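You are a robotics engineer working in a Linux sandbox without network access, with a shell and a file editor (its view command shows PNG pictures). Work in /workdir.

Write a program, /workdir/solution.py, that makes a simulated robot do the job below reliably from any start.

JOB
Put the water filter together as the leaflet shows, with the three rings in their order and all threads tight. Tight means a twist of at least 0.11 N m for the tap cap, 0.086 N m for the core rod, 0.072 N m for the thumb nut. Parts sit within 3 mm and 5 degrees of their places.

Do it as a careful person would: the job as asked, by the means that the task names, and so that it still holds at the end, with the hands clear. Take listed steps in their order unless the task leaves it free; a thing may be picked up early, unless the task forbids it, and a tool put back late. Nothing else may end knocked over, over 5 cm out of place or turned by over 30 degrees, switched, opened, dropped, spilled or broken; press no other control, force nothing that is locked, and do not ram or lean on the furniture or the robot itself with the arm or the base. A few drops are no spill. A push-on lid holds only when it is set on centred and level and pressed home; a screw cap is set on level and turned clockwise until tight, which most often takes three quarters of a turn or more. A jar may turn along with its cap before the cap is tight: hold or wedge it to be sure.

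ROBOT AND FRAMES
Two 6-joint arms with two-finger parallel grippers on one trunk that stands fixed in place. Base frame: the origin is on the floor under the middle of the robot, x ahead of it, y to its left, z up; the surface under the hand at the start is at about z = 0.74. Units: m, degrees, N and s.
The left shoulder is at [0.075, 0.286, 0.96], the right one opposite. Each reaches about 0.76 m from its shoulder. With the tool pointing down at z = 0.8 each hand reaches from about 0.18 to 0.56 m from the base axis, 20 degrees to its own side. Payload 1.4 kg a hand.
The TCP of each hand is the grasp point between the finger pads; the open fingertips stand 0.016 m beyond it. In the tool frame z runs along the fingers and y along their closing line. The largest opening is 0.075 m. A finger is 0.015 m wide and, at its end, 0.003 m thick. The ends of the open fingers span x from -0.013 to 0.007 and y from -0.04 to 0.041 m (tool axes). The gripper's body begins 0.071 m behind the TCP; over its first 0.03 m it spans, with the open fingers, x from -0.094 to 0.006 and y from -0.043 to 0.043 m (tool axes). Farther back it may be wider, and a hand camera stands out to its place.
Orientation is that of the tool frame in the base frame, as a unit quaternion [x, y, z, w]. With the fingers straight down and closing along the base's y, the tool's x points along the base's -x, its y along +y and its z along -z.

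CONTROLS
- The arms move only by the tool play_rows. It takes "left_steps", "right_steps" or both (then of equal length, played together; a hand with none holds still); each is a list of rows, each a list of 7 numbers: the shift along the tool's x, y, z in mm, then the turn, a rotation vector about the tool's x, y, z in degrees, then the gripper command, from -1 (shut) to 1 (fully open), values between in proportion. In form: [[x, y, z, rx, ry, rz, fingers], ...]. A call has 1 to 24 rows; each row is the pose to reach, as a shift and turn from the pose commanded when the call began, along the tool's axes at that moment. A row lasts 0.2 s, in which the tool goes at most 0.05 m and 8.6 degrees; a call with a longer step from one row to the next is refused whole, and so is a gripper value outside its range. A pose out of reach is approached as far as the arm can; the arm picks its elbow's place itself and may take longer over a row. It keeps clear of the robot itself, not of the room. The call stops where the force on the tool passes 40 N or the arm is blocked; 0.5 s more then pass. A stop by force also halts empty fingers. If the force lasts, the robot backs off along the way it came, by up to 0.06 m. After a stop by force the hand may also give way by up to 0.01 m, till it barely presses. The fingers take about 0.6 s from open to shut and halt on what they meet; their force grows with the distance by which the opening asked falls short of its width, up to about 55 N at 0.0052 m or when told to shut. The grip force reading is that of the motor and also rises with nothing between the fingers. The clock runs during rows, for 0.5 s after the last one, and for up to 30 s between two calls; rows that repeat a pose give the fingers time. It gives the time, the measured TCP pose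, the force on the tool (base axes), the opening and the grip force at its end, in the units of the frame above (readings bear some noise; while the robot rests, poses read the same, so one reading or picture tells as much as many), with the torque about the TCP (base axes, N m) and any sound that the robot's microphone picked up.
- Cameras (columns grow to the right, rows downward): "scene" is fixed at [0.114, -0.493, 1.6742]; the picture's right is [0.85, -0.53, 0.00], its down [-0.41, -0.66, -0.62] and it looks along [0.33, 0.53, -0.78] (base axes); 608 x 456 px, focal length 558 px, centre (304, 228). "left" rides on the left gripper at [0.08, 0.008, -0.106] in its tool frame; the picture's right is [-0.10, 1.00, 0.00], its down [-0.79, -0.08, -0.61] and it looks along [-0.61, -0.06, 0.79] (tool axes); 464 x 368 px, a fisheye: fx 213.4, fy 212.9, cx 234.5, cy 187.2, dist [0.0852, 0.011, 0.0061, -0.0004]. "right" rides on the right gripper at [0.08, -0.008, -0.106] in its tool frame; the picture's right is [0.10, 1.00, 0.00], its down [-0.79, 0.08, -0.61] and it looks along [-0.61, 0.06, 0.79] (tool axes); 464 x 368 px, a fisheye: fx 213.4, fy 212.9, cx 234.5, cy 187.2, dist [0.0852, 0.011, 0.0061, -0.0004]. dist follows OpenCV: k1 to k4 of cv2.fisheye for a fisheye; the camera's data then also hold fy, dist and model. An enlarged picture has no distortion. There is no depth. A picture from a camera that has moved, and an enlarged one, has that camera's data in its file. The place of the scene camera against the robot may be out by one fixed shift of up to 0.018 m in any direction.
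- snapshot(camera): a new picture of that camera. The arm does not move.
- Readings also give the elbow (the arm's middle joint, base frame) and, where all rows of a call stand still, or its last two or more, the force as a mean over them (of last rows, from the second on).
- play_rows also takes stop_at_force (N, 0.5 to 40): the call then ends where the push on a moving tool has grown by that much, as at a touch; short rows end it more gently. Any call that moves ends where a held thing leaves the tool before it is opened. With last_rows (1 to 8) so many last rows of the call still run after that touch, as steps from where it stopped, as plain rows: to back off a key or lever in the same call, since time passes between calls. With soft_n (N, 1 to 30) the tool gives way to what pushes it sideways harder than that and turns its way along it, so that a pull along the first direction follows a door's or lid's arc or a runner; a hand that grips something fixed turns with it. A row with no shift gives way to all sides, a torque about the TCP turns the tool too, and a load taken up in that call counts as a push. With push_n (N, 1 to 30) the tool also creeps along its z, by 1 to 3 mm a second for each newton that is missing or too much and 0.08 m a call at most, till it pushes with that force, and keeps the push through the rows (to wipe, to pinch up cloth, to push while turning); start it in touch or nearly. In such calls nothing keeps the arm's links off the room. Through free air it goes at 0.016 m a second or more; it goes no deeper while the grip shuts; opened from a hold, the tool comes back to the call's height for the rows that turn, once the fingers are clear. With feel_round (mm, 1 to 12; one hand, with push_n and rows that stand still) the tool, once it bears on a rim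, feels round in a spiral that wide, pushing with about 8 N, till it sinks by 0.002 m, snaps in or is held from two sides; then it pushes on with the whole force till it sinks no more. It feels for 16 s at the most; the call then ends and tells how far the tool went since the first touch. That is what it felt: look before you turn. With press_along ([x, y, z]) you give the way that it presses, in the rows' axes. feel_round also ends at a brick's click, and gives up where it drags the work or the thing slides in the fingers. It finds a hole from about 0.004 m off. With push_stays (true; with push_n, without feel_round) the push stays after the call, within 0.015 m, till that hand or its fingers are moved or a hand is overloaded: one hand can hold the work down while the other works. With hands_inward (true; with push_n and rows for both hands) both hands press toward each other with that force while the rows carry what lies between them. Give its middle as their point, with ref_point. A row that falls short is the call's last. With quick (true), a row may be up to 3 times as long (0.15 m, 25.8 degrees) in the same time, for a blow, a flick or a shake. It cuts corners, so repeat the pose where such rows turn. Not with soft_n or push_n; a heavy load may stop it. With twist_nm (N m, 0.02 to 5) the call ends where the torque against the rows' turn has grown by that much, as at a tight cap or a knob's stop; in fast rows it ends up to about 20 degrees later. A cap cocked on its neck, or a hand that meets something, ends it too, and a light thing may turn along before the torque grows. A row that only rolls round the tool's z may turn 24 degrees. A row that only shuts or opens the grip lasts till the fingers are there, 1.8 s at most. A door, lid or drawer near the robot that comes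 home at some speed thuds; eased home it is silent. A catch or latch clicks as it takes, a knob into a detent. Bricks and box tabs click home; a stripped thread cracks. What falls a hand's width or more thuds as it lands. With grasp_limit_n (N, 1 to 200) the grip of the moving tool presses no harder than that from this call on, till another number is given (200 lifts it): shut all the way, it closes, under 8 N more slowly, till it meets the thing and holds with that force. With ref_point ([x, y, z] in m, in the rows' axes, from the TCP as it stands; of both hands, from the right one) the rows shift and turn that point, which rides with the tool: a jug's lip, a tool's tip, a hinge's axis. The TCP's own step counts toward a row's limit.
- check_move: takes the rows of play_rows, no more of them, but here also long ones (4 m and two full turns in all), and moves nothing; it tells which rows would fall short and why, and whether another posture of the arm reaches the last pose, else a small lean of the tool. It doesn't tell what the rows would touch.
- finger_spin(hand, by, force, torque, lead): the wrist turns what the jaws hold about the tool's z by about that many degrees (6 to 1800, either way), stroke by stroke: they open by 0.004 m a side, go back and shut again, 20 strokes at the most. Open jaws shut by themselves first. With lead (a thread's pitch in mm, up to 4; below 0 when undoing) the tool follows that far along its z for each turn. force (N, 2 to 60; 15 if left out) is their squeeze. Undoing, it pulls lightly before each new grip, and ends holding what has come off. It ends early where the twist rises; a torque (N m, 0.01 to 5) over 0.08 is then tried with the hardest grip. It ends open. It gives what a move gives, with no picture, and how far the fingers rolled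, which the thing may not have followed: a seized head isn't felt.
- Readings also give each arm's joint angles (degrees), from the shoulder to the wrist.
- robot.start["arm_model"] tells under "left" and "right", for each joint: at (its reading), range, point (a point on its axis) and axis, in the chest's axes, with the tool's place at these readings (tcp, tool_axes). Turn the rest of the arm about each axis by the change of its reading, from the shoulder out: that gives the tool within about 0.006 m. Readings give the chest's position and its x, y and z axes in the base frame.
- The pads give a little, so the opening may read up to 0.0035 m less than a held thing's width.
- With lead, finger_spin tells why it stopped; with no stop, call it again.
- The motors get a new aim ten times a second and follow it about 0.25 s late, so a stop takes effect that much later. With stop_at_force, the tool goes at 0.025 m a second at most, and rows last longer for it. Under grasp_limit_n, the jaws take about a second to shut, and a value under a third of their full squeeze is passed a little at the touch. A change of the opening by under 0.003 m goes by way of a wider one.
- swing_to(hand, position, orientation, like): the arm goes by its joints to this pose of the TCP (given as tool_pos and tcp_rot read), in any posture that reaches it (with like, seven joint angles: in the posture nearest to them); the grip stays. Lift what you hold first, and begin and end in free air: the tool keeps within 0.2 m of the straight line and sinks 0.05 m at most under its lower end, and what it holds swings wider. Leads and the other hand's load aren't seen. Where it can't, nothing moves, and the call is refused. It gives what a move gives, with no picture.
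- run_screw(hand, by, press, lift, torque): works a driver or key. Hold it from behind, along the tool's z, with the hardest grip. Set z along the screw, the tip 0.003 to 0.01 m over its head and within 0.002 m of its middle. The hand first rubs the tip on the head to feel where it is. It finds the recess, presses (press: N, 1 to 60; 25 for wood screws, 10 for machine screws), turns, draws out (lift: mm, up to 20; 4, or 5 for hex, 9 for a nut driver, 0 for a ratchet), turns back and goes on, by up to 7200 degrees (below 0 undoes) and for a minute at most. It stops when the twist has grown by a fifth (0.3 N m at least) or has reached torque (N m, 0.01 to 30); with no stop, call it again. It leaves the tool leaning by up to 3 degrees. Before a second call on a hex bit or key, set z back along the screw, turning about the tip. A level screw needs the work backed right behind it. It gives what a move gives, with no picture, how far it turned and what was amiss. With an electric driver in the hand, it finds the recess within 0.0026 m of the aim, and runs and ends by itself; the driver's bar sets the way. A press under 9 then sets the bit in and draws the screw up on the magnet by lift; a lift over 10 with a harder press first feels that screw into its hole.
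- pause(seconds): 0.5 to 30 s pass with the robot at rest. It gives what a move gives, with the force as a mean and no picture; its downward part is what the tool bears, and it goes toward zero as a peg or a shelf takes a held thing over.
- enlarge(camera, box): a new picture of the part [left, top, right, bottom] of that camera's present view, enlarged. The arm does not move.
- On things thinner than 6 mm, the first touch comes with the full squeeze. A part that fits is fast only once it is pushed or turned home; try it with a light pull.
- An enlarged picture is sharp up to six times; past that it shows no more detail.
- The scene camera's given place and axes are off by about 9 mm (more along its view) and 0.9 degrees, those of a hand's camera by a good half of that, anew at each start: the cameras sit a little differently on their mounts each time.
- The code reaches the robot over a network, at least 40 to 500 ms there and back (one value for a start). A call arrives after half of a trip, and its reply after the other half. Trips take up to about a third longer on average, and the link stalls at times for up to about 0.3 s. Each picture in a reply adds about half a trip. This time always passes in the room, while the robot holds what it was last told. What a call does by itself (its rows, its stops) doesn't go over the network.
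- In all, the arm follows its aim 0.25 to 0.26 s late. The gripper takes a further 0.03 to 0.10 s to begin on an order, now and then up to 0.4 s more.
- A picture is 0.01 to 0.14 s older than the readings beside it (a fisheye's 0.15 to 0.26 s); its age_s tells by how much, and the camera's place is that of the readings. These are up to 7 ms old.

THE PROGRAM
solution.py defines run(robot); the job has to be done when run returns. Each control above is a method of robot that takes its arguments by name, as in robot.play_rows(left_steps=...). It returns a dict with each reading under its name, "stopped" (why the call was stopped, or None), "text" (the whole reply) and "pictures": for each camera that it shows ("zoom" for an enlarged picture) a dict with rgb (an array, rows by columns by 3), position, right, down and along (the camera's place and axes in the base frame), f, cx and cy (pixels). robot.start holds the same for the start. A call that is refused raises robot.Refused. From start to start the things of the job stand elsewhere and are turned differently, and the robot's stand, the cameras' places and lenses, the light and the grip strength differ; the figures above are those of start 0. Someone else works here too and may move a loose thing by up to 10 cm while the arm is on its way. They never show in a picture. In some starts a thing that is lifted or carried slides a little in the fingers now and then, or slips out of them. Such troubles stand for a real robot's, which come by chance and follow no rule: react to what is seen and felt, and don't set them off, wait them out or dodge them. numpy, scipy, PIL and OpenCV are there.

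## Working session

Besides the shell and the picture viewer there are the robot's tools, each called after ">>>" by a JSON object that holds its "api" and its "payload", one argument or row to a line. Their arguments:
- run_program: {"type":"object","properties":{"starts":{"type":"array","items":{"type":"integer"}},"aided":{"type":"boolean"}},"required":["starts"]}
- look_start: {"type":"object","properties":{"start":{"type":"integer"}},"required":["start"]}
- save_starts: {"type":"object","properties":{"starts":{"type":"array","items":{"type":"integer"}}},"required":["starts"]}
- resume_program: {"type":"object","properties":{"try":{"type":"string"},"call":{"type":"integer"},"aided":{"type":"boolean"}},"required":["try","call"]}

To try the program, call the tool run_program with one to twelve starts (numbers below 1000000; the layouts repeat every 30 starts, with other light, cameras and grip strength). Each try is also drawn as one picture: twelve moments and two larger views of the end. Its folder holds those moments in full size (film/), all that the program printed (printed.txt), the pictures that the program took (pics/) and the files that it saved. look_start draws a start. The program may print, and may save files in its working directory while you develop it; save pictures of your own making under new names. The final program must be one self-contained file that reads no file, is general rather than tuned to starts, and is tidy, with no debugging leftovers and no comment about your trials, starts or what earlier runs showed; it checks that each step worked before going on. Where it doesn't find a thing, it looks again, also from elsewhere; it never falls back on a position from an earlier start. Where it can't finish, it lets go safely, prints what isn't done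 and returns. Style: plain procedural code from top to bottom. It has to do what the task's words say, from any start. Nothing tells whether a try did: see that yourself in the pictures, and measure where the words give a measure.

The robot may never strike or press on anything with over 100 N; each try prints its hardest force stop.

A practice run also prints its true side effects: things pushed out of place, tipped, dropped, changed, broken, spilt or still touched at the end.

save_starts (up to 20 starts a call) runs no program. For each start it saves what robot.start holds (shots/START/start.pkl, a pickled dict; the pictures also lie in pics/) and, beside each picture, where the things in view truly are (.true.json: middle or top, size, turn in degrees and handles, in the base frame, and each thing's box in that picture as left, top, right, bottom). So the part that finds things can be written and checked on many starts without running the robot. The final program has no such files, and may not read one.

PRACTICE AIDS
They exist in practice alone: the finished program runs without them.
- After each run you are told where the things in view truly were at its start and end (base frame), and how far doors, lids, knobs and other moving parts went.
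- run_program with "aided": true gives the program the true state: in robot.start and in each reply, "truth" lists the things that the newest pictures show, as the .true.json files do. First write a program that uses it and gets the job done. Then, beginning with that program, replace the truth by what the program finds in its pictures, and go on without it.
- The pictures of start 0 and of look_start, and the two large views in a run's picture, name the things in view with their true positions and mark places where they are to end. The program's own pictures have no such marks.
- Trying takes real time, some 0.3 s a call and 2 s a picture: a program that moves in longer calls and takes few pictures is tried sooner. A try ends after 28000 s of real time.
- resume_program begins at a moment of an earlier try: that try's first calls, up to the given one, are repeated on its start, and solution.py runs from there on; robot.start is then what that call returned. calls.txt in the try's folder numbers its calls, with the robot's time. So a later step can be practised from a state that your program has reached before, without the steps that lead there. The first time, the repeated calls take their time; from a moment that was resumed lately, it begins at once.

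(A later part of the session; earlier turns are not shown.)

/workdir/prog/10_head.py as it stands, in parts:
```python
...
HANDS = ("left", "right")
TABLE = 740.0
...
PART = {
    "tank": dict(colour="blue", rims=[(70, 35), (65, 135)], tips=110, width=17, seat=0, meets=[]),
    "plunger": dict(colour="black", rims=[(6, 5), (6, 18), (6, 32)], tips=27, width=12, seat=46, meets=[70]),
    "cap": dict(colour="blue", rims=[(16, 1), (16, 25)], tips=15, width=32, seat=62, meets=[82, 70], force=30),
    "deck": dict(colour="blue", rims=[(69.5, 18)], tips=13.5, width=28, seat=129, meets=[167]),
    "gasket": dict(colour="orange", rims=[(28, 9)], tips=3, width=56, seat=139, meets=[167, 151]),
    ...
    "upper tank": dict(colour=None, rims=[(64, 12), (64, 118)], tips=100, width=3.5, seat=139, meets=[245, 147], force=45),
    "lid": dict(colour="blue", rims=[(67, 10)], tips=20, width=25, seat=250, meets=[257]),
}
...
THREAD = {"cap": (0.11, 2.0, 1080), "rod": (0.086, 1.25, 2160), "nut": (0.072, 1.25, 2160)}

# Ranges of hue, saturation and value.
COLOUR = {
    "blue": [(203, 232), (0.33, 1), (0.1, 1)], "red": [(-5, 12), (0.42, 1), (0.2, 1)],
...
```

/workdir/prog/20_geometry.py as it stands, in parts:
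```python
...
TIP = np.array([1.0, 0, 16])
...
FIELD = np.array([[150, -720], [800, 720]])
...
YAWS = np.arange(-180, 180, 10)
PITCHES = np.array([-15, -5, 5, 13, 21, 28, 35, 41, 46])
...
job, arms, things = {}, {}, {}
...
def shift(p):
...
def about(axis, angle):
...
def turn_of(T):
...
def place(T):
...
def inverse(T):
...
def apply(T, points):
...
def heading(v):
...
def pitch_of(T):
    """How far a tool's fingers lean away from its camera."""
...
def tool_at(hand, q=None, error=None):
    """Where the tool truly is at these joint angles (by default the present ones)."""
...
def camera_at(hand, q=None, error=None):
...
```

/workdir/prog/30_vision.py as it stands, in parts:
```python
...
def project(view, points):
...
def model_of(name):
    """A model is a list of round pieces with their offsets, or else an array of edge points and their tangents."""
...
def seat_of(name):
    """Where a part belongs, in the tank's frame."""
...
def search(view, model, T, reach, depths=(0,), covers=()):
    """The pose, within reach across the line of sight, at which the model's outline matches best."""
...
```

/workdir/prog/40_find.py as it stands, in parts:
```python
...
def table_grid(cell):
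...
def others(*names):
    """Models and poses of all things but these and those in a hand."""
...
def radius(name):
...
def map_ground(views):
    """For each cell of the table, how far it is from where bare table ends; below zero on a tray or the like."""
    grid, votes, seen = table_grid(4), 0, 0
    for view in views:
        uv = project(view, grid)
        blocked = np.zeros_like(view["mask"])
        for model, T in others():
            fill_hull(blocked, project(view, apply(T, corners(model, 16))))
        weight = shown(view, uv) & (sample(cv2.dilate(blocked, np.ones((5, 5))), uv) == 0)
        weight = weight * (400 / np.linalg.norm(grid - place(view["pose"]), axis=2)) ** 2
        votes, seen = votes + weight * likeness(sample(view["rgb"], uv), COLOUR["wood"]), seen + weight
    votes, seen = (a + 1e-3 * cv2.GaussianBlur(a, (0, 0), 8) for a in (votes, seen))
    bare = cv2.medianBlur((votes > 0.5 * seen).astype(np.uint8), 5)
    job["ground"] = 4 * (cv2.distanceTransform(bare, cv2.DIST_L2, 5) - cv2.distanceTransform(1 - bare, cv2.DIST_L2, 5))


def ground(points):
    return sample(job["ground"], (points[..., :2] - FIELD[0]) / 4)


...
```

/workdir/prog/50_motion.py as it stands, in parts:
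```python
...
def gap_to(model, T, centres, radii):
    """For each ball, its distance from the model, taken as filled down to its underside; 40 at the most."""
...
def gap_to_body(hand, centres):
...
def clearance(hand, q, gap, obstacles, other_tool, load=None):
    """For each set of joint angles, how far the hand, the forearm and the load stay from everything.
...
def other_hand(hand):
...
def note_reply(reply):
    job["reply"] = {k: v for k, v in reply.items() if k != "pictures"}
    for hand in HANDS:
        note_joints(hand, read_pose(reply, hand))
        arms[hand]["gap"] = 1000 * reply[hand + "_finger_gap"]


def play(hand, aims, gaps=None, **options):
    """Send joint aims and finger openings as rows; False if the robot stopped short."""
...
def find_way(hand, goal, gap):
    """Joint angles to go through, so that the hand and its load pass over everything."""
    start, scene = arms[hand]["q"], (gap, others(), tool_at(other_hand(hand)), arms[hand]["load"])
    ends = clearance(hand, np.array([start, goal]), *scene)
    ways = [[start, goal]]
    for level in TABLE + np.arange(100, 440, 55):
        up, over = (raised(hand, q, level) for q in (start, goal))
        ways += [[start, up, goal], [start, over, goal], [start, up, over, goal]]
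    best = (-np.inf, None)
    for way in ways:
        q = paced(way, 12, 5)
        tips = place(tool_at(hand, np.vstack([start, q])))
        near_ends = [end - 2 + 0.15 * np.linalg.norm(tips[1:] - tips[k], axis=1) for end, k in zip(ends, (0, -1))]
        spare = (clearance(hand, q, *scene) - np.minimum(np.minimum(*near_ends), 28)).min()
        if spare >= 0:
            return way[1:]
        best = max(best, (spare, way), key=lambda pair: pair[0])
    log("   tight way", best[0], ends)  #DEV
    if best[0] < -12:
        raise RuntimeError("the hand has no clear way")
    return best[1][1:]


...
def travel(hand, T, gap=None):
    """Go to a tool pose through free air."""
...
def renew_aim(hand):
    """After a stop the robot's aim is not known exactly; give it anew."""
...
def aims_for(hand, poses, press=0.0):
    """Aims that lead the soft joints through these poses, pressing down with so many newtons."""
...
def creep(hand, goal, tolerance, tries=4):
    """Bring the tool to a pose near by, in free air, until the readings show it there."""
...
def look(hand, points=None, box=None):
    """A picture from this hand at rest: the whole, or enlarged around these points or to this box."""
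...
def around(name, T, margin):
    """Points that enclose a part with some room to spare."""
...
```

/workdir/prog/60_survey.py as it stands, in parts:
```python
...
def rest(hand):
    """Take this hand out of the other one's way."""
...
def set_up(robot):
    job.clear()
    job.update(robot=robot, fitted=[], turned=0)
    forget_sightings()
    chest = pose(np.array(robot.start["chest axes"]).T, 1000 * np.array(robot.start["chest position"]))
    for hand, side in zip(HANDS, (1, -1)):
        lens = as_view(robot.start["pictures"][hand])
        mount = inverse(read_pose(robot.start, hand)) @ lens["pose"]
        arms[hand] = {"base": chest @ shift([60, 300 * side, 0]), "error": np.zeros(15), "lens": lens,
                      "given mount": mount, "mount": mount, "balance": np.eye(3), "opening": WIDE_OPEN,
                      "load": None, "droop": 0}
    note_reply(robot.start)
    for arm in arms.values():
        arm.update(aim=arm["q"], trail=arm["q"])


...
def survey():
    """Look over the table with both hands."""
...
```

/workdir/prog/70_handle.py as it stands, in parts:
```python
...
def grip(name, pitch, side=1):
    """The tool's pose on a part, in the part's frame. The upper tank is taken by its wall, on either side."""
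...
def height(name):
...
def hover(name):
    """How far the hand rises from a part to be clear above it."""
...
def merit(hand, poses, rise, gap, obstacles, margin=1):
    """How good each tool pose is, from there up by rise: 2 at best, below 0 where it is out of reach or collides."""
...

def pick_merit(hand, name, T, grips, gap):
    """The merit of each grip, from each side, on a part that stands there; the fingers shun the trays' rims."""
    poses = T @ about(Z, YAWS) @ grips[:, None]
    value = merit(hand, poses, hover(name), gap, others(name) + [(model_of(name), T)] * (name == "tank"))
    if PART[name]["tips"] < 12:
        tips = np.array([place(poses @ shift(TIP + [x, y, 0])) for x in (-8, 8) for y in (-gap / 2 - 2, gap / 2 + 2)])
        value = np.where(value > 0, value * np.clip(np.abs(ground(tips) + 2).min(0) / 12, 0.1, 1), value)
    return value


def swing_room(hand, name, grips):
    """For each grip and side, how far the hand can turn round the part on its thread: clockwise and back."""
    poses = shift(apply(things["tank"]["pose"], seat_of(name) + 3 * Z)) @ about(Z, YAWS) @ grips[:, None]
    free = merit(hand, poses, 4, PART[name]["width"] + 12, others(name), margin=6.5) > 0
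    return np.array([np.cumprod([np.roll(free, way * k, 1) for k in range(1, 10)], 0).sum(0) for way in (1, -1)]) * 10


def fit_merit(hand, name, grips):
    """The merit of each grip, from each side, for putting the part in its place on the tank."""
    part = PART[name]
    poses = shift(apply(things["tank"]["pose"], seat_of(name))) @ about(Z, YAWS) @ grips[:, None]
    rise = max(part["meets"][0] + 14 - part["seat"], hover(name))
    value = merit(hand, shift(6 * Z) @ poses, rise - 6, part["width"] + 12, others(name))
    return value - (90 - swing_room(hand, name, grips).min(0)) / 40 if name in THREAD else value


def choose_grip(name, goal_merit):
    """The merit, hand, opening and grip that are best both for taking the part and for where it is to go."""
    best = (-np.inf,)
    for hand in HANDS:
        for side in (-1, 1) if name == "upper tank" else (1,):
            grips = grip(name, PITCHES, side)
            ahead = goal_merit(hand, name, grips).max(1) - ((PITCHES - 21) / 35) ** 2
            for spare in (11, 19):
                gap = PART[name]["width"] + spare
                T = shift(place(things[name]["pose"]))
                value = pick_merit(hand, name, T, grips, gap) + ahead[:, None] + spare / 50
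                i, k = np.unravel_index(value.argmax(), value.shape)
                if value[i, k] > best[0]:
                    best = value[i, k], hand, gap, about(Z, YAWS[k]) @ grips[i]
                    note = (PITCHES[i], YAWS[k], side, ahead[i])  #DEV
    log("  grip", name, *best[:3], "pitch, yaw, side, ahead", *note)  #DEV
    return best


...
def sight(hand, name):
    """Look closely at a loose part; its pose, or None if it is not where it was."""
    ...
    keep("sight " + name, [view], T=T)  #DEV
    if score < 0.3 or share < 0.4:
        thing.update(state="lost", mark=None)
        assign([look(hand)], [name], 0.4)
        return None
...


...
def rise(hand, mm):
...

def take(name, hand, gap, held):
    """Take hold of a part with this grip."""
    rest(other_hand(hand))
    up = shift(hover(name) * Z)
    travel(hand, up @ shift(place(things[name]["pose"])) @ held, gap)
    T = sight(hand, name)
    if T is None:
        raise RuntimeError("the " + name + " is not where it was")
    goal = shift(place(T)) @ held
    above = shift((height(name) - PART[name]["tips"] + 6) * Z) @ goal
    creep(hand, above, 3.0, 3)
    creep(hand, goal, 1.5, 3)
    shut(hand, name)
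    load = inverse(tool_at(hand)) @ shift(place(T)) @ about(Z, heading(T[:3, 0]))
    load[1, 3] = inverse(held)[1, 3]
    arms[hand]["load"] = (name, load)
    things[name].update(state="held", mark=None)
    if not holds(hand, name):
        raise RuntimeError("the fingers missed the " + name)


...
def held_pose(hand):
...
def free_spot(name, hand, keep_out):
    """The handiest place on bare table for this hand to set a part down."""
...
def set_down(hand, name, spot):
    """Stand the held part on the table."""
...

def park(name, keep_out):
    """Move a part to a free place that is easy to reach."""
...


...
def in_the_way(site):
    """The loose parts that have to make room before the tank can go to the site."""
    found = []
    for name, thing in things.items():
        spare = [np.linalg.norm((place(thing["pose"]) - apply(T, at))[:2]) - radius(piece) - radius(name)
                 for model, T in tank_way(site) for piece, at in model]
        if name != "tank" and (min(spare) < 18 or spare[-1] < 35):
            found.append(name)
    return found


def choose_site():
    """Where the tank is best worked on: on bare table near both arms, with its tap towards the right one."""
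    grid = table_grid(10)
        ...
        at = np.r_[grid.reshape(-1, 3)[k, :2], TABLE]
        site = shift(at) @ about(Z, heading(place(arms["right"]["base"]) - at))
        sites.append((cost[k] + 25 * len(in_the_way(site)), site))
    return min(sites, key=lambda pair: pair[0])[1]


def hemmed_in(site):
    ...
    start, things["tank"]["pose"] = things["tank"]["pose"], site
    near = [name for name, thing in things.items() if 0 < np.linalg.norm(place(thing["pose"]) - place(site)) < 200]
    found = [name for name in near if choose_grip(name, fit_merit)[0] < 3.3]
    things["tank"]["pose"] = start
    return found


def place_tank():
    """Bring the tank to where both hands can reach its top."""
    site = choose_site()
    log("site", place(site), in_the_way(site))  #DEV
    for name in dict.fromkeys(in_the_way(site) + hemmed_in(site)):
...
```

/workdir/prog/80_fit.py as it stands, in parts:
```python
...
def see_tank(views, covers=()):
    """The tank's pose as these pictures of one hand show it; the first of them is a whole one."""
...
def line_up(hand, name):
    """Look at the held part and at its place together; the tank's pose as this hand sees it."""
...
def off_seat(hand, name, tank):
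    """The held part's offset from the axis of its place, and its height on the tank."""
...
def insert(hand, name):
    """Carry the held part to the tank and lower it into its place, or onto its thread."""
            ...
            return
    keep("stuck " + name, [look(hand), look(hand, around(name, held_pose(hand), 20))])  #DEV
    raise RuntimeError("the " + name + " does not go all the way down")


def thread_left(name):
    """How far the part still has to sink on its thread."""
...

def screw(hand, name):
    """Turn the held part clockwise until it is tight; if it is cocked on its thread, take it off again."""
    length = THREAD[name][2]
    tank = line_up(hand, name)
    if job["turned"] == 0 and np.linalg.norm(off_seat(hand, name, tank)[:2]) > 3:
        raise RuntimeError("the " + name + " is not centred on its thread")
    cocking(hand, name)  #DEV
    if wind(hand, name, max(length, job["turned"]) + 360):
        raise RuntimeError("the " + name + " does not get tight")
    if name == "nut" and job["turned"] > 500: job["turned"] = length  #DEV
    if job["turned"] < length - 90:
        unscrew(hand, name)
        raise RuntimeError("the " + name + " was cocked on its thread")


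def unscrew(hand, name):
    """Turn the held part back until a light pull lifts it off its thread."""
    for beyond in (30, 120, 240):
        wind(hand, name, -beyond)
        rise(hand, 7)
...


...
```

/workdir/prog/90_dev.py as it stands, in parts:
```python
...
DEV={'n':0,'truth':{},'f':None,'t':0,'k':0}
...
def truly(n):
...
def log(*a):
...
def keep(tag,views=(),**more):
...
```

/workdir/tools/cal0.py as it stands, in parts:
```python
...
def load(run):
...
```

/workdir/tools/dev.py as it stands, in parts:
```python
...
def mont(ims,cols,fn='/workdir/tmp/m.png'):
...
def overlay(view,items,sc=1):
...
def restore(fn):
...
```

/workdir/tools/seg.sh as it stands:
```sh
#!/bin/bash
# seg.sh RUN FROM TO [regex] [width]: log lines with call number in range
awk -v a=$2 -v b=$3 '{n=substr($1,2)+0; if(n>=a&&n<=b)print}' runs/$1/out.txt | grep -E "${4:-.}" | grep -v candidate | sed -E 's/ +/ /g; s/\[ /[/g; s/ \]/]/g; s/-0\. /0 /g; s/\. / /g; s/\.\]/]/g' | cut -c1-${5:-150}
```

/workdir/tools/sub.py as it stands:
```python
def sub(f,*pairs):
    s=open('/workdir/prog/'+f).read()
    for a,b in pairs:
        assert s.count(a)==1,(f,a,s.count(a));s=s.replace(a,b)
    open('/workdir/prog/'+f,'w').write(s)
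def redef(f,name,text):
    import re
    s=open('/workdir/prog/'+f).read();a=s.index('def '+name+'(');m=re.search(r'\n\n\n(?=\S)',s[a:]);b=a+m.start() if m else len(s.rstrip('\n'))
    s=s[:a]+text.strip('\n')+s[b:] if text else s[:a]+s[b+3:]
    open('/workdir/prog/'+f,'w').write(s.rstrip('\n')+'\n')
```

```bash
cd /workdir && sed -n '/ wind /,/TROUBLE/p' runs/020_start4/out.txt | grep -v "shut cap" | head -52 | sed -E 's/ +/ /g' | cut -c1-130; sed -n '/ wind /,/TROUBLE/p' runs/020_start4/out.txt | grep "shut cap" | awk '{printf "%s ",$5}' | cut -c1-200
```

```text
[120 201] wind 1080 40 30 -30 9.26 28.0
[121 205] stroke 38.39 True 0.08 [ 1.6 -1.3 0. ] T [ 0.2 -0. 68. ] rel 245 tilt 0 tank [326 -27] -45/0
[122 207] back [-1. -1.1 -1.9]
[124 212] stroke 98.19 True 0.11 [-1.1 -1.3 -1.6] T [ 0.9 -0.7 67. ] rel 186 tilt 0 tank [326 -27] -45/0
[125 214] back [-1.1 -1.2 -2. ]
[127 218] stroke 158.0 True 0.1 [-0.6 -1.1 -1.7] T [ 0.2 -0. 67. ] rel 126 tilt 0 tank [325 -27] -45/0
[128 220] back [-0.3 -1.5 -2. ]
[130 226] stroke 217.67 True 0.09 [-2.2 -1.9 -1.3] T [-0.6 0.8 67. ] rel 68 tilt 0 tank [325 -28] -46/0
[131 228] back [-2.2 -1.4 -1. ]
[133 233] stroke 277.57 True 0.06 [-3.2 -1.7 -0.8] T [-0.5 -0.7 66. ] rel 8 tilt 0 tank [324 -29] -46/0
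[134 235] back [-0.1 -1.4 -0.8]
[136 240] stroke 337.4 True 0.09 [-3.4 -1.3 -0.2] T [ 0.9 0.9 66. ] rel 311 tilt 0 tank [324 -31] -48/0
[137 243] back [-1. -1.8 -1.4]
[139 248] stroke 397.52 True 0.09 [-4. -1.8 -0.6] T [-0.4 -0.5 66. ] rel 250 tilt 0 tank [323 -33] -48/0
[140 250] back [-0.9 -0.6 -1. ]
[142 255] stroke 457.64 True 0.1 [-3.7 -2.2 -1.2] T [-0.3 -0.5 66. ] rel 190 tilt 0 tank [323 -34] -49/0
[143 257] back [ 0.2 0.6 -0.4]
[145 262] stroke 517.41 True 0.07 [-4. -3.3 -1.5] T [ 0.3 0.3 65. ] rel 133 tilt 0 tank [323 -35] -49/0
[146 264] back [-0.8 -0.8 -2.6]
[148 269] stroke 577.17 True 0.1 [-5.4 -3.4 -2.8] T [-0.2 1.1 65. ] rel 73 tilt 0 tank [322 -38] -51/0
[149 271] back [-2. 2.7 0.6]
[151 276] stroke 637.16 True 0.12 [-3.3 -4.4 -0.6] T [-0.1 -0.3 64. ] rel 15 tilt 0 tank [322 -41] -51/0
[152 279] back [-2.2 1.1 -0.7]
[154 284] stroke 689.46 True 0.12 [-4.8 -3.7 -1.6] T [-0.5 -1.1 64. ] rel 327 tilt 0 tank [321 -43] -52/0
[155 286] back [-3.4 -1.2 0.8]
[157 295] stroke 749.17 True 0.09 [-1.5 -8.3 -2.4] T [ 0.6 0.4 64. ] rel 277 tilt 0 tank [323 -44] -51/0
[158 297] back [-1.8 -2.5 -0.7]
[160 307] stroke 808.62 True 0.07 [-5.4 -7.4 -2.4] T [ 1.1 0.7 64. ] rel 230 tilt 0 tank [322 -46] -54/0
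[161 309] back [-1.9 -4.2 1.5]
[163 318] stroke 868.69 True 0.09 [ -2.3 -11.2 -2.4] T [-0.5 0.4 63. ] rel 198 tilt 0 tank [322 -49] -53/0
[164 321] back [-1.7 -5.5 -0.6]
[166 330] stroke 928.82 True 0.08 [ -3. -11.5 -2.8] T [-0.3 -1. 63. ] rel 164 tilt 0 tank [323 -50] -53/0
[167 332] back [-2.3 -7.4 -1.2]
[169 341] stroke 988.45 True 0.12 [ -4.2 -10.8 -2.9] T [ 0.7 -0. 63. ] rel 125 tilt 0 tank [324 -52] -55/0
[170 342] back [-2.6 -6.9 -0.1]
[172 351] stroke 1047.96 True 0.11 [ -3.7 -10.5 -3.6] T [ 0.7 -0. 63. ] rel 100 tilt 0 tank [325 -52] -55/0
[173 353] back [-2.6 -7.7 -0.5]
[175 360] stroke 1080.19 True 0.1 [-3.1 -8.5 -2.4] T [-0.3 0.5 63. ] rel 102 tilt 0 tank [327 -52] -54/0
[175 360] TROUBLE the cap does not get tight
[177 360] wind 1440.19 -20 20 -20 57.55 28.0
[177 360] TROUBLE row 1 steps farther than a row can; nothing moved
[179 360] wind 1440.19 -20 20 -20 57.46 28.0
[179 360] TROUBLE row 1 steps farther than a row can; nothing moved
[181 360] wind 1440.19 -20 20 -20 57.45 28.0
[181 360] TROUBLE row 1 steps farther than a row can; nothing moved
[183 360] wind 1440.19 -20 20 -20 57.45 28.0
[183 360] TROUBLE row 1 steps farther than a row can; nothing moved
[185 360] wind 1440.19 -20 20 -20 57.46 28.0
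[185 360] TROUBLE row 1 steps farther than a row can; nothing moved
30.9 30.9 30.7 30.7 30.7 30.7 30.7 30.7 30.7 30.7 30.7 30.7 30.7 30.7 30.7 30.7 30.7 30.7 
```

```bash
cd /workdir && python - <<'E'
import glob,re,numpy as np
for r in sorted(glob.glob('runs/020_*')):
    D={};name=None;way=1
    for l in open(r+'/out.txt'):
        m=re.search(r'grip (cap|rod|nut) \S+ (\w+)',l)
        if m:name=m[1]+m[2][0]
        m=re.search(r' wind (\S+)',l)
        if m:way=float(m[1])>0
        m=re.search(r'stroke (\S+) True (\S+)',l)
        if m and way:D.setdefault(name,[]).append(float(m[2]))
    if D:print(r[5:],*[f"{k}: {np.median(v):.2f} sd {np.std(v[:-1]):.3f} [{min(v)},{max(v[:-1])}] last {v[-1]};" for k,v in D.items()])
E
grep -h "shut \(rod\|nut\)" runs/020_*/out.txt | awk '{print $4,$5,$6}' | sort | uniq -c | sort -k2,2 -k4n | awk 'NR%6==1' | head -20
```

```text
020_start11 capr: 0.06 sd 0.017 [0.02,0.07] last 0.06;
020_start12 capr: 0.08 sd 0.032 [-0.02,0.14] last 0.03;
020_start13 capr: 0.08 sd 0.018 [0.05,0.12] last 0.1;
020_start2 capr: 0.10 sd 0.026 [0.03,0.12] last 0.08; rodr: 0.05 sd 0.022 [0.02,0.09] last 0.13; nutr: 0.07 sd 0.020 [0.03,0.11] last 0.24;
020_start3 capr: 0.09 sd 0.026 [0.04,0.13] last 0.09; rodr: 0.06 sd 0.017 [0.03,0.1] last 0.04;
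020_start4 capr: 0.09 sd 0.017 [0.06,0.12] last 0.1;
020_start5 capr: 0.08 sd 0.026 [0.04,0.14] last 0.17; rodr: 0.06 sd 0.029 [0.02,0.12] last 0.25;
020_start6 capr: 0.07 sd 0.033 [0.02,0.13] last 0.2;
020_start7 capr: 0.07 sd 0.034 [-0.01,0.1] last 0.04; rodr: 0.06 sd 0.020 [0.01,0.09] last 0.31; nutr: 0.06 sd 0.024 [0.02,0.09] last 0.16;
020_start8 capr: 0.08 sd 0.028 [0.05,0.15] last 0.07; rodr: 0.04 sd 0.027 [-0.01,0.09] last 0.27; nutr: 0.06 sd 0.017 [0.04,0.09] last 0.06;
      1 nut 28.8 23.5
      1 nut 29.3 24.3
      1 nut 29.0 24.8
      1 nut 29.2 25.1
      1 nut 29.2 25.5
      1 nut 29.0 26.1
      1 nut 29.1 26.3
      1 nut 29.1 26.8
      1 rod 14.7 37.6
      2 rod 14.8 37.8
      2 rod 14.9 38.1
      2 rod 14.8 38.5
      1 rod 14.6 39.8
      1 rod 14.7 43.1
      1 rod 14.9 43.6
      1 rod 14.7 44.4
```

```bash
cd /workdir && grep -n "TROUBLE" runs/020_start{0,1,3,5,6,11,2,7}/out.txt | cut -c10-120 | awk -F: '{k=$1; c[k]++; if(c[k]<=3)print}'; grep -n "shut .* 46" runs/020_start3/out.txt | head -2 | cut -c1-150; ls runs/020_start3 | grep -E "k02[6-9]|k03" | head -20
```

```text
start0/out.txt:57:[74 104] TROUBLE the plunger is not where it was
start0/out.txt:67:[95 124] TROUBLE the plunger is not where it was
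start0/out.txt:82:[115 144] TROUBLE the plunger is not where it was
start1/out.txt:57:[74 117] TROUBLE the plunger is not where it was
start1/out.txt:68:[96 145] TROUBLE the plunger is not where it was
start1/out.txt:81:[120 173] TROUBLE the plunger is not where it was
start3/out.txt:272:[302 481] TROUBLE the fingers missed the red ring
start3/out.txt:283:[318 501] TROUBLE the red ring is not seen in the fingers
start3/out.txt:291:[356 532] TROUBLE the red ring is nowhere in sight
start5/out.txt:137:[159 292] TROUBLE the cap does not get tight
start5/out.txt:330:[357 607] TROUBLE the hand has no clear way
start5/out.txt:333:[357 607] TROUBLE the hand has no clear way
start6/out.txt:132:[157 231] TROUBLE the cap does not get tight
start6/out.txt:135:[160 231] TROUBLE the cap is not seen in the fingers
start6/out.txt:137:[162 231] TROUBLE the cap is not seen in the fingers
start11/out.txt:36:[53 73] TROUBLE the right hand was stopped on its way
start11/out.txt:45:[58 79] TROUBLE the gasket is not where it was
start11/out.txt:147:[182 278] TROUBLE the cap does not get tight
start2/out.txt:142:[170 278] TROUBLE the cap does not get tight
start2/out.txt:354:[392 587] TROUBLE the hand has no clear way
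start2/out.txt:356:[393 588] TROUBLE the hand has no clear way
start7/out.txt:129:[152 254] TROUBLE the deck is not where it was
126:[152 222]   shut cap 30.8 26.7 T [-0.6  0.7 64. ] rel 46 tilt 0 tank [329  11] -45/0
271:[302 481]   shut red ring 46.0 22.3 T [242.5 149.5   0. ] rel 83 tilt 0 tank [330  13] -46/0
k0293_done_rod.pkl
k0297_sight_red_ring.pkl
k0302_trouble.pkl
k0306_sight_red_ring.pkl
k0309_sight_red_ring.pkl
k0318_trouble.pkl
k0318_unseen_red_ring.pkl
k0322_sight_red_ring.pkl
k0356_trouble.pkl
k0389_trouble.pkl
```

```bash
cd /workdir && tools/seg.sh 020_start3 293 322 . 140 | head -24; echo; tools/seg.sh 020_start11 45 60 . 170 | head -20; echo; tools/seg.sh 020_start6 155 164 . 150 | head; cat > tmp/g.py <<'E'
import sys;sys.path.insert(0,'tools')
from dev import *
d=restore('runs/020_start3/k0297*.pkl');v=d['views'][0]
im=overlay(v,[(model_of('red ring'),d['T'])])
g=table_grid(1);G=ground(g);uv=project(v,g[(abs(G+2)<.5)]+0*Z)
for u in uv:
    if np.all(abs(u)<1000):cv2.circle(im,tuple(u.astype(int)),1,(255,0,255),-1)
d=restore('runs/020_start6/k0160_unseen*.pkl')
mont([im,d['views'][0]['rgb'],d['views'][1]['rgb']],3)
E
python tmp/g.py
```

```text
[293 467] see tank [1.4 1.1 0.2] [-0.8 -0.2] -134.47 0.66
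[293 467] sits rod [3.8 0.4 0.8] [-1 0.9] 0.49 T [0.4 -0.4 151] rel 174 tilt 0 tank [330 13] -46/0
[293 467] DONE rod T [0.4 -0.4 151] rel 174 tilt 0 tank [330 13] -46/0
[293 467] grip red ring 4.27 right 63 pitch, yaw, side, ahead 21 90 1 2.0
[296 472] still moving [-1.2 0.7 0.3]
[297 472] sight red ring [-3.1 0.8 2.9] [-0.4 0.2] 0.64 0.93
[298 473] creep [1.6 -1.4 11.3] [-0.1 -1 -0.5]
[301 476] creep [-0.1 -1 19.5] [-0.5 -0.3 6.7] [-1.5 -0.3 -0.8] [-1.7 -0.4 -0.6]
[302 481] shut red ring 46.0 22.3 T [242.5 149.5 0] rel 83 tilt 0 tank [330 13] -46/0
[302 481] TROUBLE the fingers missed the red ring
[305 484] still moving [-1.3 0.6 0]
[306 484] sight red ring [-1.8 0.5 0.2] [-0.4 0.1] 0.66 0.92
[306 484] grip red ring 4.27 right 63 pitch, yaw, side, ahead 21 90 1 2.0
[308 486] still moving [-1.3 0.4 0.2]
[309 486] sight red ring [0.3 0 -0.2] [-0.4 0.1] 0.61 0.9
[310 487] creep [-0.2 -0.8 15.7] [-0.2 -0.7 -1.5]
[313 490] creep [-0.2 -0.7 18.5] [-1.6 0 0] [-2.2 -0.1 -0.6] [2.9 0 0.4]
[314 496] shut red ring 45.8 20.3 T [241 149.5 0] rel 85 tilt 0 tank [330 13] -46/0
[316 501] ## play_rows ['heard: thud']
[318 501] line up red ring in hand [-5.9 10.1 -6.4] [-5.4 7.3] 0.18
[318 501] TROUBLE the red ring is not seen in the fingers
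[321 504] still moving [-0.6 0.8 0.3]
[322 504] sight red ring [9.8 -0.9 -7] [0.1 -0.3] 0.4 0.0

[46 62] still moving [0.2 1.3 0.1]
[47 62] sight gasket [6.2 10.6 -2.6] [0 -0] 0.85 0.98
[48 64] creep [-4.9 -9.2 32] [-0.6 -0.3 -0.3]
[49 65] creep [-0.6 -0.3 11.7] [-0.4 -0.3 -1]
[50 67] shut gasket 54.7 20.3 T [200 56.9 0] rel 357 tilt 0 tank [440 29] -89/0
[53 73] ## play_rows ["right hand out of reach, approached as far as the arm can: row 1 (row 1: the arm would meet the robot's body; short by 0.006 m and 0.0 degrees)"]
[53 73] TROUBLE the right hand was stopped on its way
[53 73] site [340 30 740] ['gasket', 'plate']
[53 73] grip gasket -7.62 left 75 pitch, yaw, side, ahead 21 -180 1 2.0
[53 73] grip plate -7.62 left 75 pitch, yaw, side, ahead 21 -180 1 2.0
[53 73] grip black ring 4.32 right 63 pitch, yaw, side, ahead 28 60 1 1.96
[53 73] grip gasket 4.68 right 75 pitch, yaw, side, ahead 21 60 1 2.3
[53 73] park gasket right [290 -500 740]
[56 79] still moving [-0.1 1.1 0.3]
[57 79] sight gasket [3.7 12.3 4.3] [0.6 0.4] 0.05 0.0
[58 79] TROUBLE the gasket is not where it was

[155 225] stroke 1037.33 True 0.13 [-5.5 1 -1] T [-0.8 0.3 62] rel 261 tilt 0 tank [331 -40] -51/0
[156 230] ## play_rows ['stopped in row 11 (right hand): the torque grew by the amount asked; the commanded pose is now the measured one']
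[156 230] stroke 1073.62 False -0.11 [-6.9 1.5 -1.7] T [-0.1 -0.3 62] rel 224 tilt 0 tank [332 -40] -51/0
[157 231] stroke 1078.01 True 0.2 [-6.7 1.2 -1.9] T [-0.1 -0.3 62] rel 220 tilt 0 tank [332 -40] -51/0
[157 231] TROUBLE the cap does not get tight
[158 231] still moving [0.8 -0.8 0.5]
[160 231] line up cap in hand [8 -3.5 1.2] [0.8 1.8] 0.26
[160 231] TROUBLE the cap is not seen in the fingers
[162 231] line up cap in hand [7.5 -3 1.5] [1.5 1.3] 0.22
[162 231] TROUBLE the cap is not seen in the fingers
```

View /workdir/tmp/m.png

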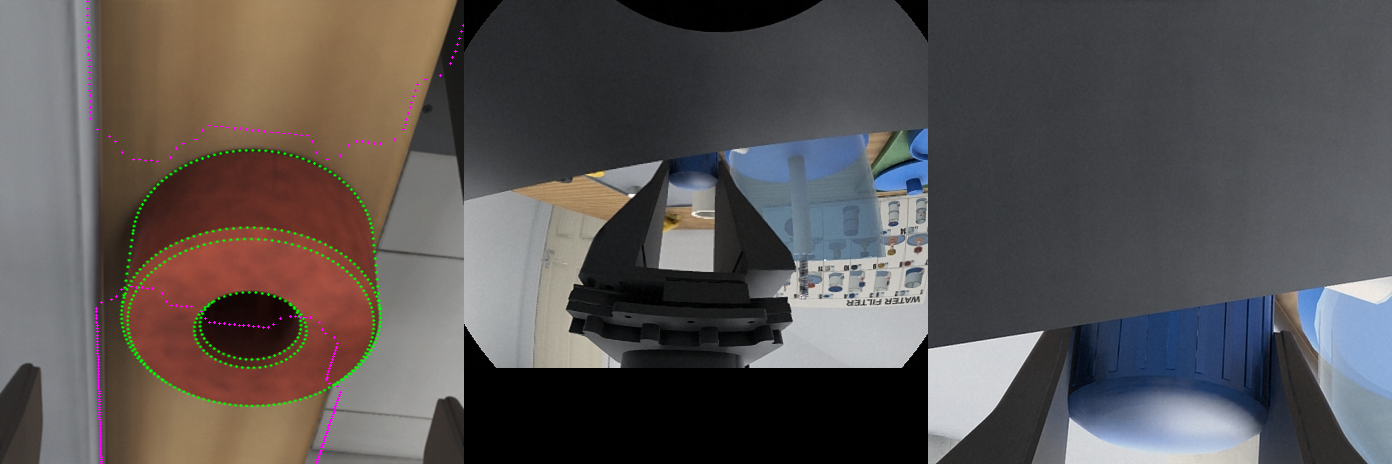

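```bash
cd /workdir && python tools/moved.py '020_*' | cut -c1-200 | head -20; python - <<'E'
import glob,re,json,numpy as np
D={}
for f in glob.glob('runs/020_*/out.txt')+glob.glob('runs/015_*/out.txt'):
    for l in open(f):
        m=re.search(r'shut ([a-z ]+?) ([\d.]+) ',l)
        if m:D.setdefault(m[1],[]).append(float(m[2]))
print({k:(min(v),np.median(v).round(1).item(),max(v)) for k,v in D.items()})
S=set()
for f in glob.glob('shots/*/pics/*scene.true.json'):
    for t in json.load(open(f))['things']:
        if 'tray' in t['name']:S.add((t['name'],t.get('yaw')))
print(S)
E
```

```text
020_start3 k0318_trouble.pkl black ring [ 337. -184.  754.] [294.   1.   0.] 0
020_start3 k0318_trouble.pkl nut [ 478. -164.  754.] [183. -41.   0.] 0
020_start7 k0150_sight_deck.pkl deck [410. 167. 755.] [-5. 30.  0.] 0
020_start8 k0583_sight_upper_tank.pkl upper tank [522. 319. 803.] [-56.  13.   0.] 0
{'gasket': (54.6, 54.9, 55.1), 'plate': (53.7, 54.4, 54.9), 'tank': (15.5, 15.8, 15.9), 'plunger': (10.7, 10.9, 11.3), 'cap': (0.0, 31.0, 33.1), 'deck': (26.8, 27.0, 27.4), 'rod': (14.6, 14.8, 15.2), 'red ring': (42.0, 42.8, 46.0), 'yellow ring': (42.5, 43.0, 43.3), 'black ring': (42.2, 42.4, 43.1), 'sleeve': (54.7, 54.8, 55.2), 'nut': (28.8, 29.0, 29.5), 'upper tank': (2.8, 3.1, 3.1), 'lid': (24.8, 24.8, 24.9)}
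{('green tray', -92.0), ('grey tray', -91.0), ('green tray', -89.0), ('green tray', -93.0), ('green tray', -87.0), ('grey tray', -89.0), ('green tray', -90.0), ('grey tray', -90.0), ('green tray', -91.0)}
```

```bash
cd /workdir && cat > tmp/e.py <<'E'
import sys;sys.path.insert(0,'tools')
from sub import *
sub('40_find.py',('''    votes, seen = (a + 1e-3 * cv2.GaussianBlur(a, (0, 0), 8) for a in (votes, seen))
    bare = cv2.medianBlur((votes > 0.5 * seen).astype(np.uint8), 5)
''','''    wood = cv2.medianBlur((votes > 0.5 * seen).astype(np.uint8), 3)
    known = cv2.erode((seen > 0).astype(np.uint8), np.ones((3, 3)))
    ends = [np.rot90(carried_on(np.rot90(wood, k), np.rot90(known, k)), -k) for k in range(4)]
    bare = cv2.medianBlur(ends[0] & ends[2] | ends[1] & ends[3], 5)
'''),('''def ground(points):''','''def carried_on(image, known):
    """The image with each unknown cell filled from the nearest known one above it."""
    return np.take_along_axis(image, np.maximum.accumulate(np.arange(len(known))[:, None] * known), 0)


def ground(points):'''))
E
cp prog/40_find.py tmp/40_old.py; python tmp/e.py; cat > tmp/g.py <<'E'
import sys;sys.path.insert(0,'tools')
from dev import *
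ims=[]
for s in (3,0,1,5,7,11):
    d=restore(f'runs/020_start{s}/k*survey.pkl');views=d['views']
    d=restore(f'runs/020_start{s}/k*mapped.pkl');old=job['ground']>0
    for v in views:v['pose']=camera_at(v['hand'],v['q'])
    map_ground(views);new=job['ground']>0
    im=np.dstack([old*200,new*200,new*0]).astype(np.uint8)
    im=cv2.resize(im,None,fx=1.5,fy=1.5,interpolation=0)
    for n,t in things.items():cv2.circle(im,tuple(((place(t['pose'])[:2]-FIELD[0])/4*1.5).astype(int)),int(radius(n)/4*1.5),(0,128,255),1)
    ims.append(im)
mont(ims,6)
E
python tmp/g.py
```

```text
(no output)
```

View /workdir/tmp/m.png

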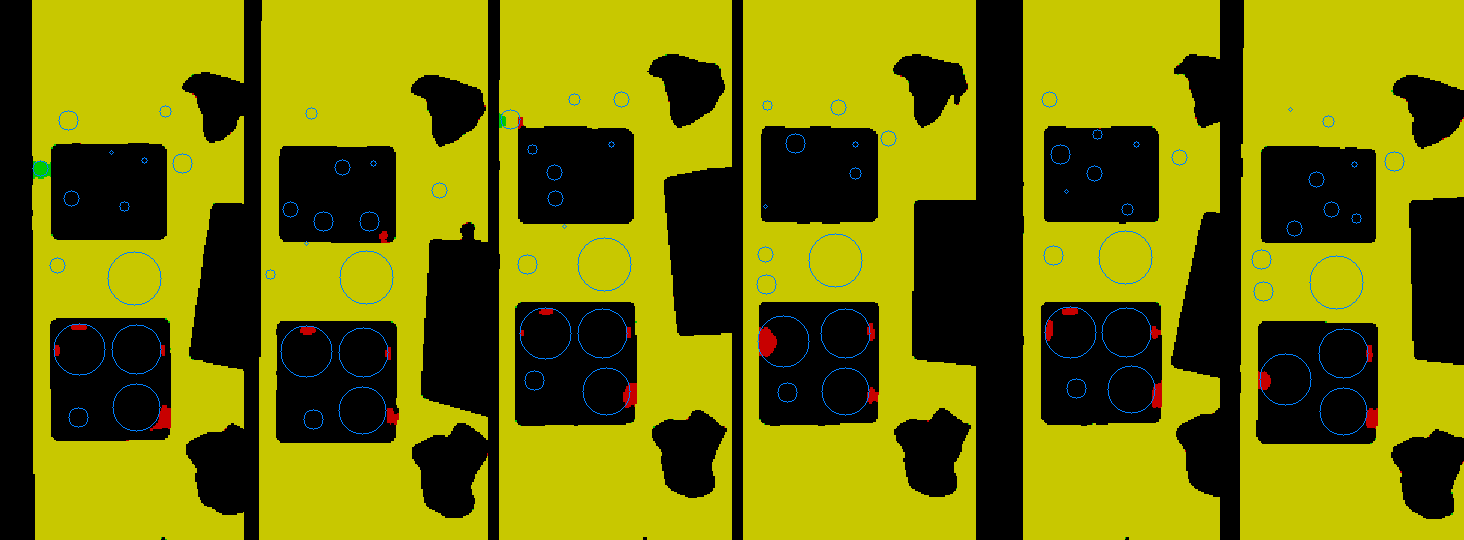

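```bash
cd /workdir && cat > tmp/e.py <<'E'
import sys;sys.path.insert(0,'tools')
from sub import *
# ---- motion
redef('50_motion.py','follow','''
def follow(hand, aims, gaps=None):
    ran, load = play(hand, aims, gaps, quick=True), arms[hand]["load"]
    if load and not holds(hand, load[0]):
        raise RuntimeError("the fingers have lost the " + load[0])
    if not ran:
        raise RuntimeError("the " + hand + " hand was stopped on its way")


def holds(hand, name):
    return max(PART[name]["width"] - 4.5, 0.3) < arms[hand]["gap"] < PART[name]["width"] + 0.5
''')
sub('50_motion.py',('''    best = (-np.inf, None)
''','''    best = (-np.inf,)
'''),('''        spare = (clearance(hand, q, *scene) - np.minimum(np.minimum(*near_ends), 28)).min()
''','''        clear = clearance(hand, q, *scene)
        spare = (clear - np.minimum(np.minimum(*near_ends), 28)).min()
'''),('''        best = max(best, (spare, way), key=lambda pair: pair[0])
    log("   tight way", best[0], ends)  #DEV
    if best[0] < -12:
        raise RuntimeError("the hand has no clear way")
    return best[1][1:]''','''        if clear.min() > min(*ends, 10) - 4 and spare > best[0]:
            best = spare, way
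    log("   tight way", best[0], ends)  #DEV
    if len(best) == 1:
        raise RuntimeError("the hand has no clear way")
    return best[1][1:]'''))
sub('10_head.py',('tips=20, width=25,','tips=20, width=26,'))
sub('60_survey.py',('fitted=[], turned=0)','fitted=[], turned=0, misses=[])'))
# ---- handle
redef('70_handle.py','holds','')
redef('70_handle.py','pick_merit','''
def pick_merit(hand, name, T, grips, gap):
    """The merit of each grip, from each side, on a part that stands there.

    The camera should see the part, and the fingers shun the trays' rims and the sides from which they missed it."""
    poses = T @ about(Z, YAWS) @ grips[:, None]
    value = merit(hand, poses, hover(name), gap, others(name) + [(model_of(name), T)] * (name == "tank"))
    if PART[name]["tips"] < 12 and T[2, 3] < TABLE + 15:
        tips = np.array([place(poses @ shift(TIP + [x, y, 0])) for x in (-8, 8) for y in (-gap / 2 - 2, gap / 2 + 2)])
        from_rim = (ground(tips) + 2) * np.sign(ground(place(T)[None]))
        value -= np.clip(12 - from_rim.min(0), 0, 20) / 8
    eyes = place(shift(hover(name) * Z) @ poses @ arms[hand]["mount"])
    line = np.linspace(eyes, apply(T, height(name) / 2 * Z), 12)
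    gaps = [gap_to_body(hand, line - place(arms[hand]["base"]))] + [gap_to(*thing, line, 0) for thing in others(name)]
    value -= 0.8 * (np.min(gaps, (0, 1)) < 8)
    return value - sum(0.6 * (poses[..., :3, 1] @ across) ** 4 for missed, across in job["misses"] if missed == name)
''')
sub('70_handle.py',('for k in range(1, 10)], 0).sum(0) for way in (1, -1)]) * 10','for k in range(1, 19)], 0).sum(0) for way in (1, -1)]) * 10'),
('''    return value - (90 - swing_room(hand, name, grips).min(0)) / 40 if name in THREAD else value''',
'''    return value - np.maximum(90 - swing_room(hand, name, grips).min(0), 0) / 40 if name in THREAD else value'''),
('''    if score < 0.3 or share < 0.4:
''','''    if score < 0.35 or share < 0.4 or np.linalg.norm(place(T) - place(thing["pose"])) > 18:
'''),
('''        site = shift(at) @ about(Z, heading(place(arms["right"]["base"]) - at))
''','''        site = shift(at) @ about(Z, -90)
'''),("with its tap towards the right one","with its tap to the right"),
('''    near = [name for name, thing in things.items() if 0 < np.linalg.norm(place(thing["pose"]) - place(site)) < 200]
    found = [name for name in near if choose_grip(name, fit_merit)[0] < 3.3]
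    things["tank"]["pose"] = start
''','''    found = []
    for name in list(PART)[1:]:
        near = np.linalg.norm(place(things[name]["pose"]) - place(site)) < 200
        if near and choose_grip(name, lambda *_: np.zeros((1, 1)))[0] < 1.6:
            found.append(name)
        job["fitted"].append(name)
    things["tank"]["pose"], job["fitted"] = start, []
'''))
redef('70_handle.py','shut','''
def shut(hand, name, T, held):
    """Close the fingers, with this grip, on the part that stands at T."""
    play(hand, [arms[hand]["aim"]], 0, grasp_limit_n=PART[name].get("force", 24))
    log("  shut", name, arms[hand]["gap"], job["reply"][hand + "_gripper_force"], truly(name))  #DEV
    load = inverse(tool_at(hand)) @ shift(place(T)) @ about(Z, heading(T[:3, 0]))
    load[1, 3] = inverse(held)[1, 3]
    arms[hand]["load"] = (name, load)
    things[name].update(state="held", mark=None)
    if not holds(hand, name):
        raise RuntimeError("the fingers missed the " + name)
''')
redef('70_handle.py','take','''
def take(name, hand, gap, held):
    """Take hold of a part with this grip."""
    rest(other_hand(hand))
    travel(hand, shift(place(things[name]["pose"]) + hover(name) * Z) @ held, gap)
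    job["misses"].append((name, held[:3, 1]))
    T = sight(hand, name)
    if T is None:
        raise RuntimeError("the " + name + " is not where it was")
    goal = shift(place(T)) @ held
    creep(hand, shift((height(name) - PART[name]["tips"] + 6) * Z) @ goal, 3.0, 3)
    creep(hand, goal, 1.5, 3)
    if tool_at(hand)[2, 3] > goal[2, 3] + 4:
        rise(hand, hover(name))
        raise RuntimeError("the fingers do not get down beside the " + name)
    shut(hand, name, T, held)
    job["misses"].pop()
''')
sub('70_handle.py',('''def park(name, keep_out):''','''def empty(hand):
    """Stand what the hand holds on the table, or leave it on its thread."""
    if arms[hand]["load"]:
        name = arms[hand]["load"][0]
        if name == "tank":
            rise(hand, TABLE - held_pose(hand)[2, 3])
        if name == "tank" or job["turned"] or not holds(hand, name):
            let_go(hand)
        else:
            set_down(hand, name, free_spot(name, hand, []))


def park(name, keep_out):'''),('''    site = choose_site()
''','''    for hand in HANDS:
        empty(hand)
    site = choose_site()
'''))
# ---- fit
redef('80_fit.py','swung','')
redef('80_fit.py','wind','''
def see_on_tank(hand, name):
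    """Pictures of the part in its place, and the tank's pose as they show it."""
    T = things["tank"]["pose"] @ shift(seat_of(name) + thread_left(name) * Z)
    views = [look(hand), look(hand, around(name, T, 20))]
    return views, see_tank(views, [(model_of(name), T)])


def yaw_of(hand):
    return heading(tool_at(hand)[:3, 1]) - 90


def room_to_turn(hand, name, way, pitches, given=0):
    """For each pitch, how far the hand can go on round the part, clockwise (1) or back (-1), the first degrees given."""
    side = round((yaw_of(hand) - way * given - YAWS[0]) / 10)
    room = swing_room(hand, name, grip(name, pitches))[int(way < 0), :, side % len(YAWS)]
    return np.minimum(room + way * (yaw_of(hand) - YAWS[0] - 10 * side), 180)


def regrip(hand, name, way):
    """Open the fingers, swing back round the part as far as there is room, and take hold of it anew."""
    arm, change = arms[hand], np.abs(PITCHES - pitch_of(tool_at(hand)))
    rooms = room_to_turn(hand, name, -way, PITCHES, 20)
    best = np.where(change < 12, rooms - 2 * change, -np.inf).argmax()
    back = yaw_of(hand) + way * np.linspace(0, rooms[best], int(rooms[best] / 18) + 2)
    held = about(Z, back) @ grip(name, PITCHES[best])
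    aims = [arm["q"]] * 3 + list(aims_for(hand, shift(place(held_pose(hand))) @ held))
    follow(hand, aims, [0] + [unload(hand)] * (len(aims) - 1))
    renew_aim(hand)
    T = shift(apply(see_on_tank(hand, name)[1], seat_of(name) + thread_left(name) * Z))
    creep(hand, T @ held[-1], 1.5, 2)
    shut(hand, name, T, held[-1])
    return rooms[best]


def wind(hand, name, angle, press, **options):
    """Turn the held part by so many degrees clockwise, stroke by stroke, pressing down; a stop ends it early."""
    way, goal = np.sign(angle), job["turned"] + angle
    for _ in range(int(abs(angle) / 20) + 1):
        pitch = PITCHES[[np.abs(PITCHES - pitch_of(tool_at(hand))).argmin()]]
        size, room = way * (goal - job["turned"]), room_to_turn(hand, name, way, pitch)[0]
        if size < 5:
            return
        if room < min(size, 15):
            room = regrip(hand, name, way)
        steps = way * np.linspace(0, min(size, room), int(min(size, room) / 13) + 3)[1:]
        centre, end = place(held_pose(hand)), yaw_of(hand) - steps[-1]
        sunk = centre - np.outer(steps * THREAD[name][1] / 360, Z)
        aims = aims_for(hand, shift(sunk) @ about(Z, -steps) @ shift(-centre) @ tool_at(hand), press)
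        ran = play(hand, aims, quick=True, **options)
        job["turned"] += steps[-1] - (yaw_of(hand) - end + 180) % 360 + 180
        log("  stroke", job["turned"], ran, job["reply"][hand + "_ft_torque"][2], place(held_pose(hand)) - sunk[-1], round(pitch_of(tool_at(hand))), truly(name))  #DEV
        if not holds(hand, name):
            raise RuntimeError("the fingers have lost the " + name)
        if not ran:
            return


def bite(hand, name):
    """Turn the held part a little; whether that met a tight twist, or one that drags the tank along.

    Pressing down keeps the tank from turning, but pressing on the tap would tip it."""
    before = things["tank"]["pose"]
    wind(hand, name, 8, 2 if name == "cap" else 8)
    twist = job["reply"][hand + "_ft_torque"][2] - IDLE_TWIST
    dragged = turn_of(before @ inverse(see_on_tank(hand, name)[1]))[2]
    return twist > THREAD[name][0] or dragged > 4
''')
redef('80_fit.py','screw','''
def screw(hand, name):
    """Turn the held part clockwise, at last in short bites, until two of them in a row find it tight."""
    length, firm = THREAD[name][2], 0
    if job["turned"] == 0 and np.linalg.norm(off_seat(hand, name, line_up(hand, name))[:2]) > 3:
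        raise RuntimeError("the " + name + " is not centred on its thread")
    log("  wind", name)  #DEV
    while firm < 2:
        if job["turned"] > length + 450:
            raise RuntimeError("the " + name + " does not get tight")
        if job["turned"] < length - 40 and not firm:
            wind(hand, name, length - 30 - job["turned"], 2, twist_nm=0.15)
        firm = firm + 1 if bite(hand, name) else 0
    if job["turned"] < length - 90:
        unscrew(hand, name)
        raise RuntimeError("the " + name + " was cocked on its thread")
''')
sub('80_fit.py',('wind(hand, name, -beyond)','wind(hand, name, -beyond - job["turned"], -1, twist_nm=0.4)'),
('''    keep("stuck " + name, [look(hand), look(hand, around(name, held_pose(hand), 20))])  #DEV
    raise RuntimeError("the " + name + " does not go all the way down")''','''    keep("stuck " + name, [look(hand), look(hand, around(name, held_pose(hand), 20))])  #DEV
    if name in THREAD or off_seat(hand, name, tank)[2] > min(bottom + 6, meets[-1] - 3):
        raise RuntimeError("the " + name + " does not go all the way down")'''))
sub('10_head.py',('''
# Ranges of hue''','''# What the joints' friction alone adds to the reading of a twist.
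IDLE_TWIST = 0.1

# Ranges of hue'''))
redef('70_handle.py','let_go','''
def unload(hand):
    """Note the held part as standing where it is; the opening that frees it."""
    name, T = arms[hand]["load"][0], held_pose(hand)
    things[name].update(pose=shift(place(T)) @ about(Z, heading(T[:3, 0])), state="loose")
    arms[hand].update(load=None, droop=0)
    return PART[name]["width"] + 12


def let_go(hand):
    """Ease the arm, open the fingers and lift them clear."""
    name = arms[hand]["load"][0]
    play(hand, [arms[hand]["q"]] * 3, [0, 0, unload(hand)])
    rise(hand, hover(name))
''')
sub('85_run.py',('''    for hand in HANDS:
        rest(hand)''','''    for hand in HANDS:
        empty(hand)
        rest(hand)'''))
E
python tmp/e.py; grep -h " sits " runs/020_*/out.txt | sed -E 's/ +/ /g' | cut -d' ' -f4- | cut -c1-75 | sort | awk 'NR%3==0' | head -24
```

```text
black ring [3.7 0.9 3.7] [ 1. -1.5] 0.35 T [ -1.2 0.7 191. ] rel 170 tilt 0
cap [ 0.4 0.2 -1.7] [ 1.3 -0.1] 0.69 T [-0.2 -0.4 62. ] rel 71 tilt 0 tank 
cap [-0.1 -0.1 -2. ] [1.2 0.2] 0.69 T [ 0.2 -0.1 62. ] rel 47 tilt 0 tank [
deck [ 0.4 -1.1 0.4] [-0.1 0.1] 0.66 T [ 0.3 -0.6 129. ] rel 290 tilt 0 tan
deck [ 0.8 -0.8 0.8] [0. 0.1] 0.72 T [ 0.4 0. 129. ] rel 273 tilt 0 tank [3
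gasket [ 0.5 -0.6 0.4] [-0. -0.3] 0.94 T [ -0.3 -0.7 139. ] rel 339 tilt 0 
lid [ 0.4 0.3 -0.8] [-0.1 0. ] 0.73 T [ -1.7 -1. 250. ] rel 281 tilt 0 tank
nut [-0.6 -0.1 -1.3] [-0.5 -0.2] 0.86 T [ -0.3 -0.1 222. ] rel 328 tilt 0 t
plate [ 0.2 -1.8 2.3] [ 0. -0.] 0.91 T [ 1.1 0.1 213. ] rel 60 tilt 0 tank 
plunger [ 0. -0.3 -0. ] [0.5 0.4] 0.49 T [ 0.2 -0. 46. ] rel 150 tilt 0 tan
plunger [ 0.1 0. -0.4] [-1.1 0.6] 0.54 T [ 0.2 0.1 46. ] rel 195 tilt 0 tan
plunger [ 0.5 -0.1 0.2] [0.3 0.8] 0.62 T [-0.3 0.5 46. ] rel 290 tilt 0 tan
plunger [0.6 0.3 0.3] [-1.3 -0.8] 0.55 T [-0.3 -0.5 46. ] rel 63 tilt 0 tan
red ring [-0. 0.4 2.6] [ 0.1 -0.2] 0.56 T [ -0.3 1.5 151. ] rel 135 tilt 0 
rod [ 1.5 0.6 -0.6] [-1.4 2. ] 0.21 T [ -0.3 -0.1 151. ] rel 152 tilt 0 tan
rod [3.8 0.4 0.8] [-1. 0.9] 0.49 T [ 0.4 -0.4 151. ] rel 174 tilt 0 tank [3
sleeve [0. 0.2 0.4] [-0.4 -0.3] 0.92 T [ -1.2 0.7 148. ] rel 169 tilt 0 tan
upper tank [-1.1 0.2 0.4] [-0.6 0.8] 0.72 T [ -2.5 0.4 139. ] rel 84 tilt 1
yellow ring [1. 0.7 3.2] [-0.4 -0.3] 0.66 T [ -0.4 0.1 171. ] rel 186 tilt 
```

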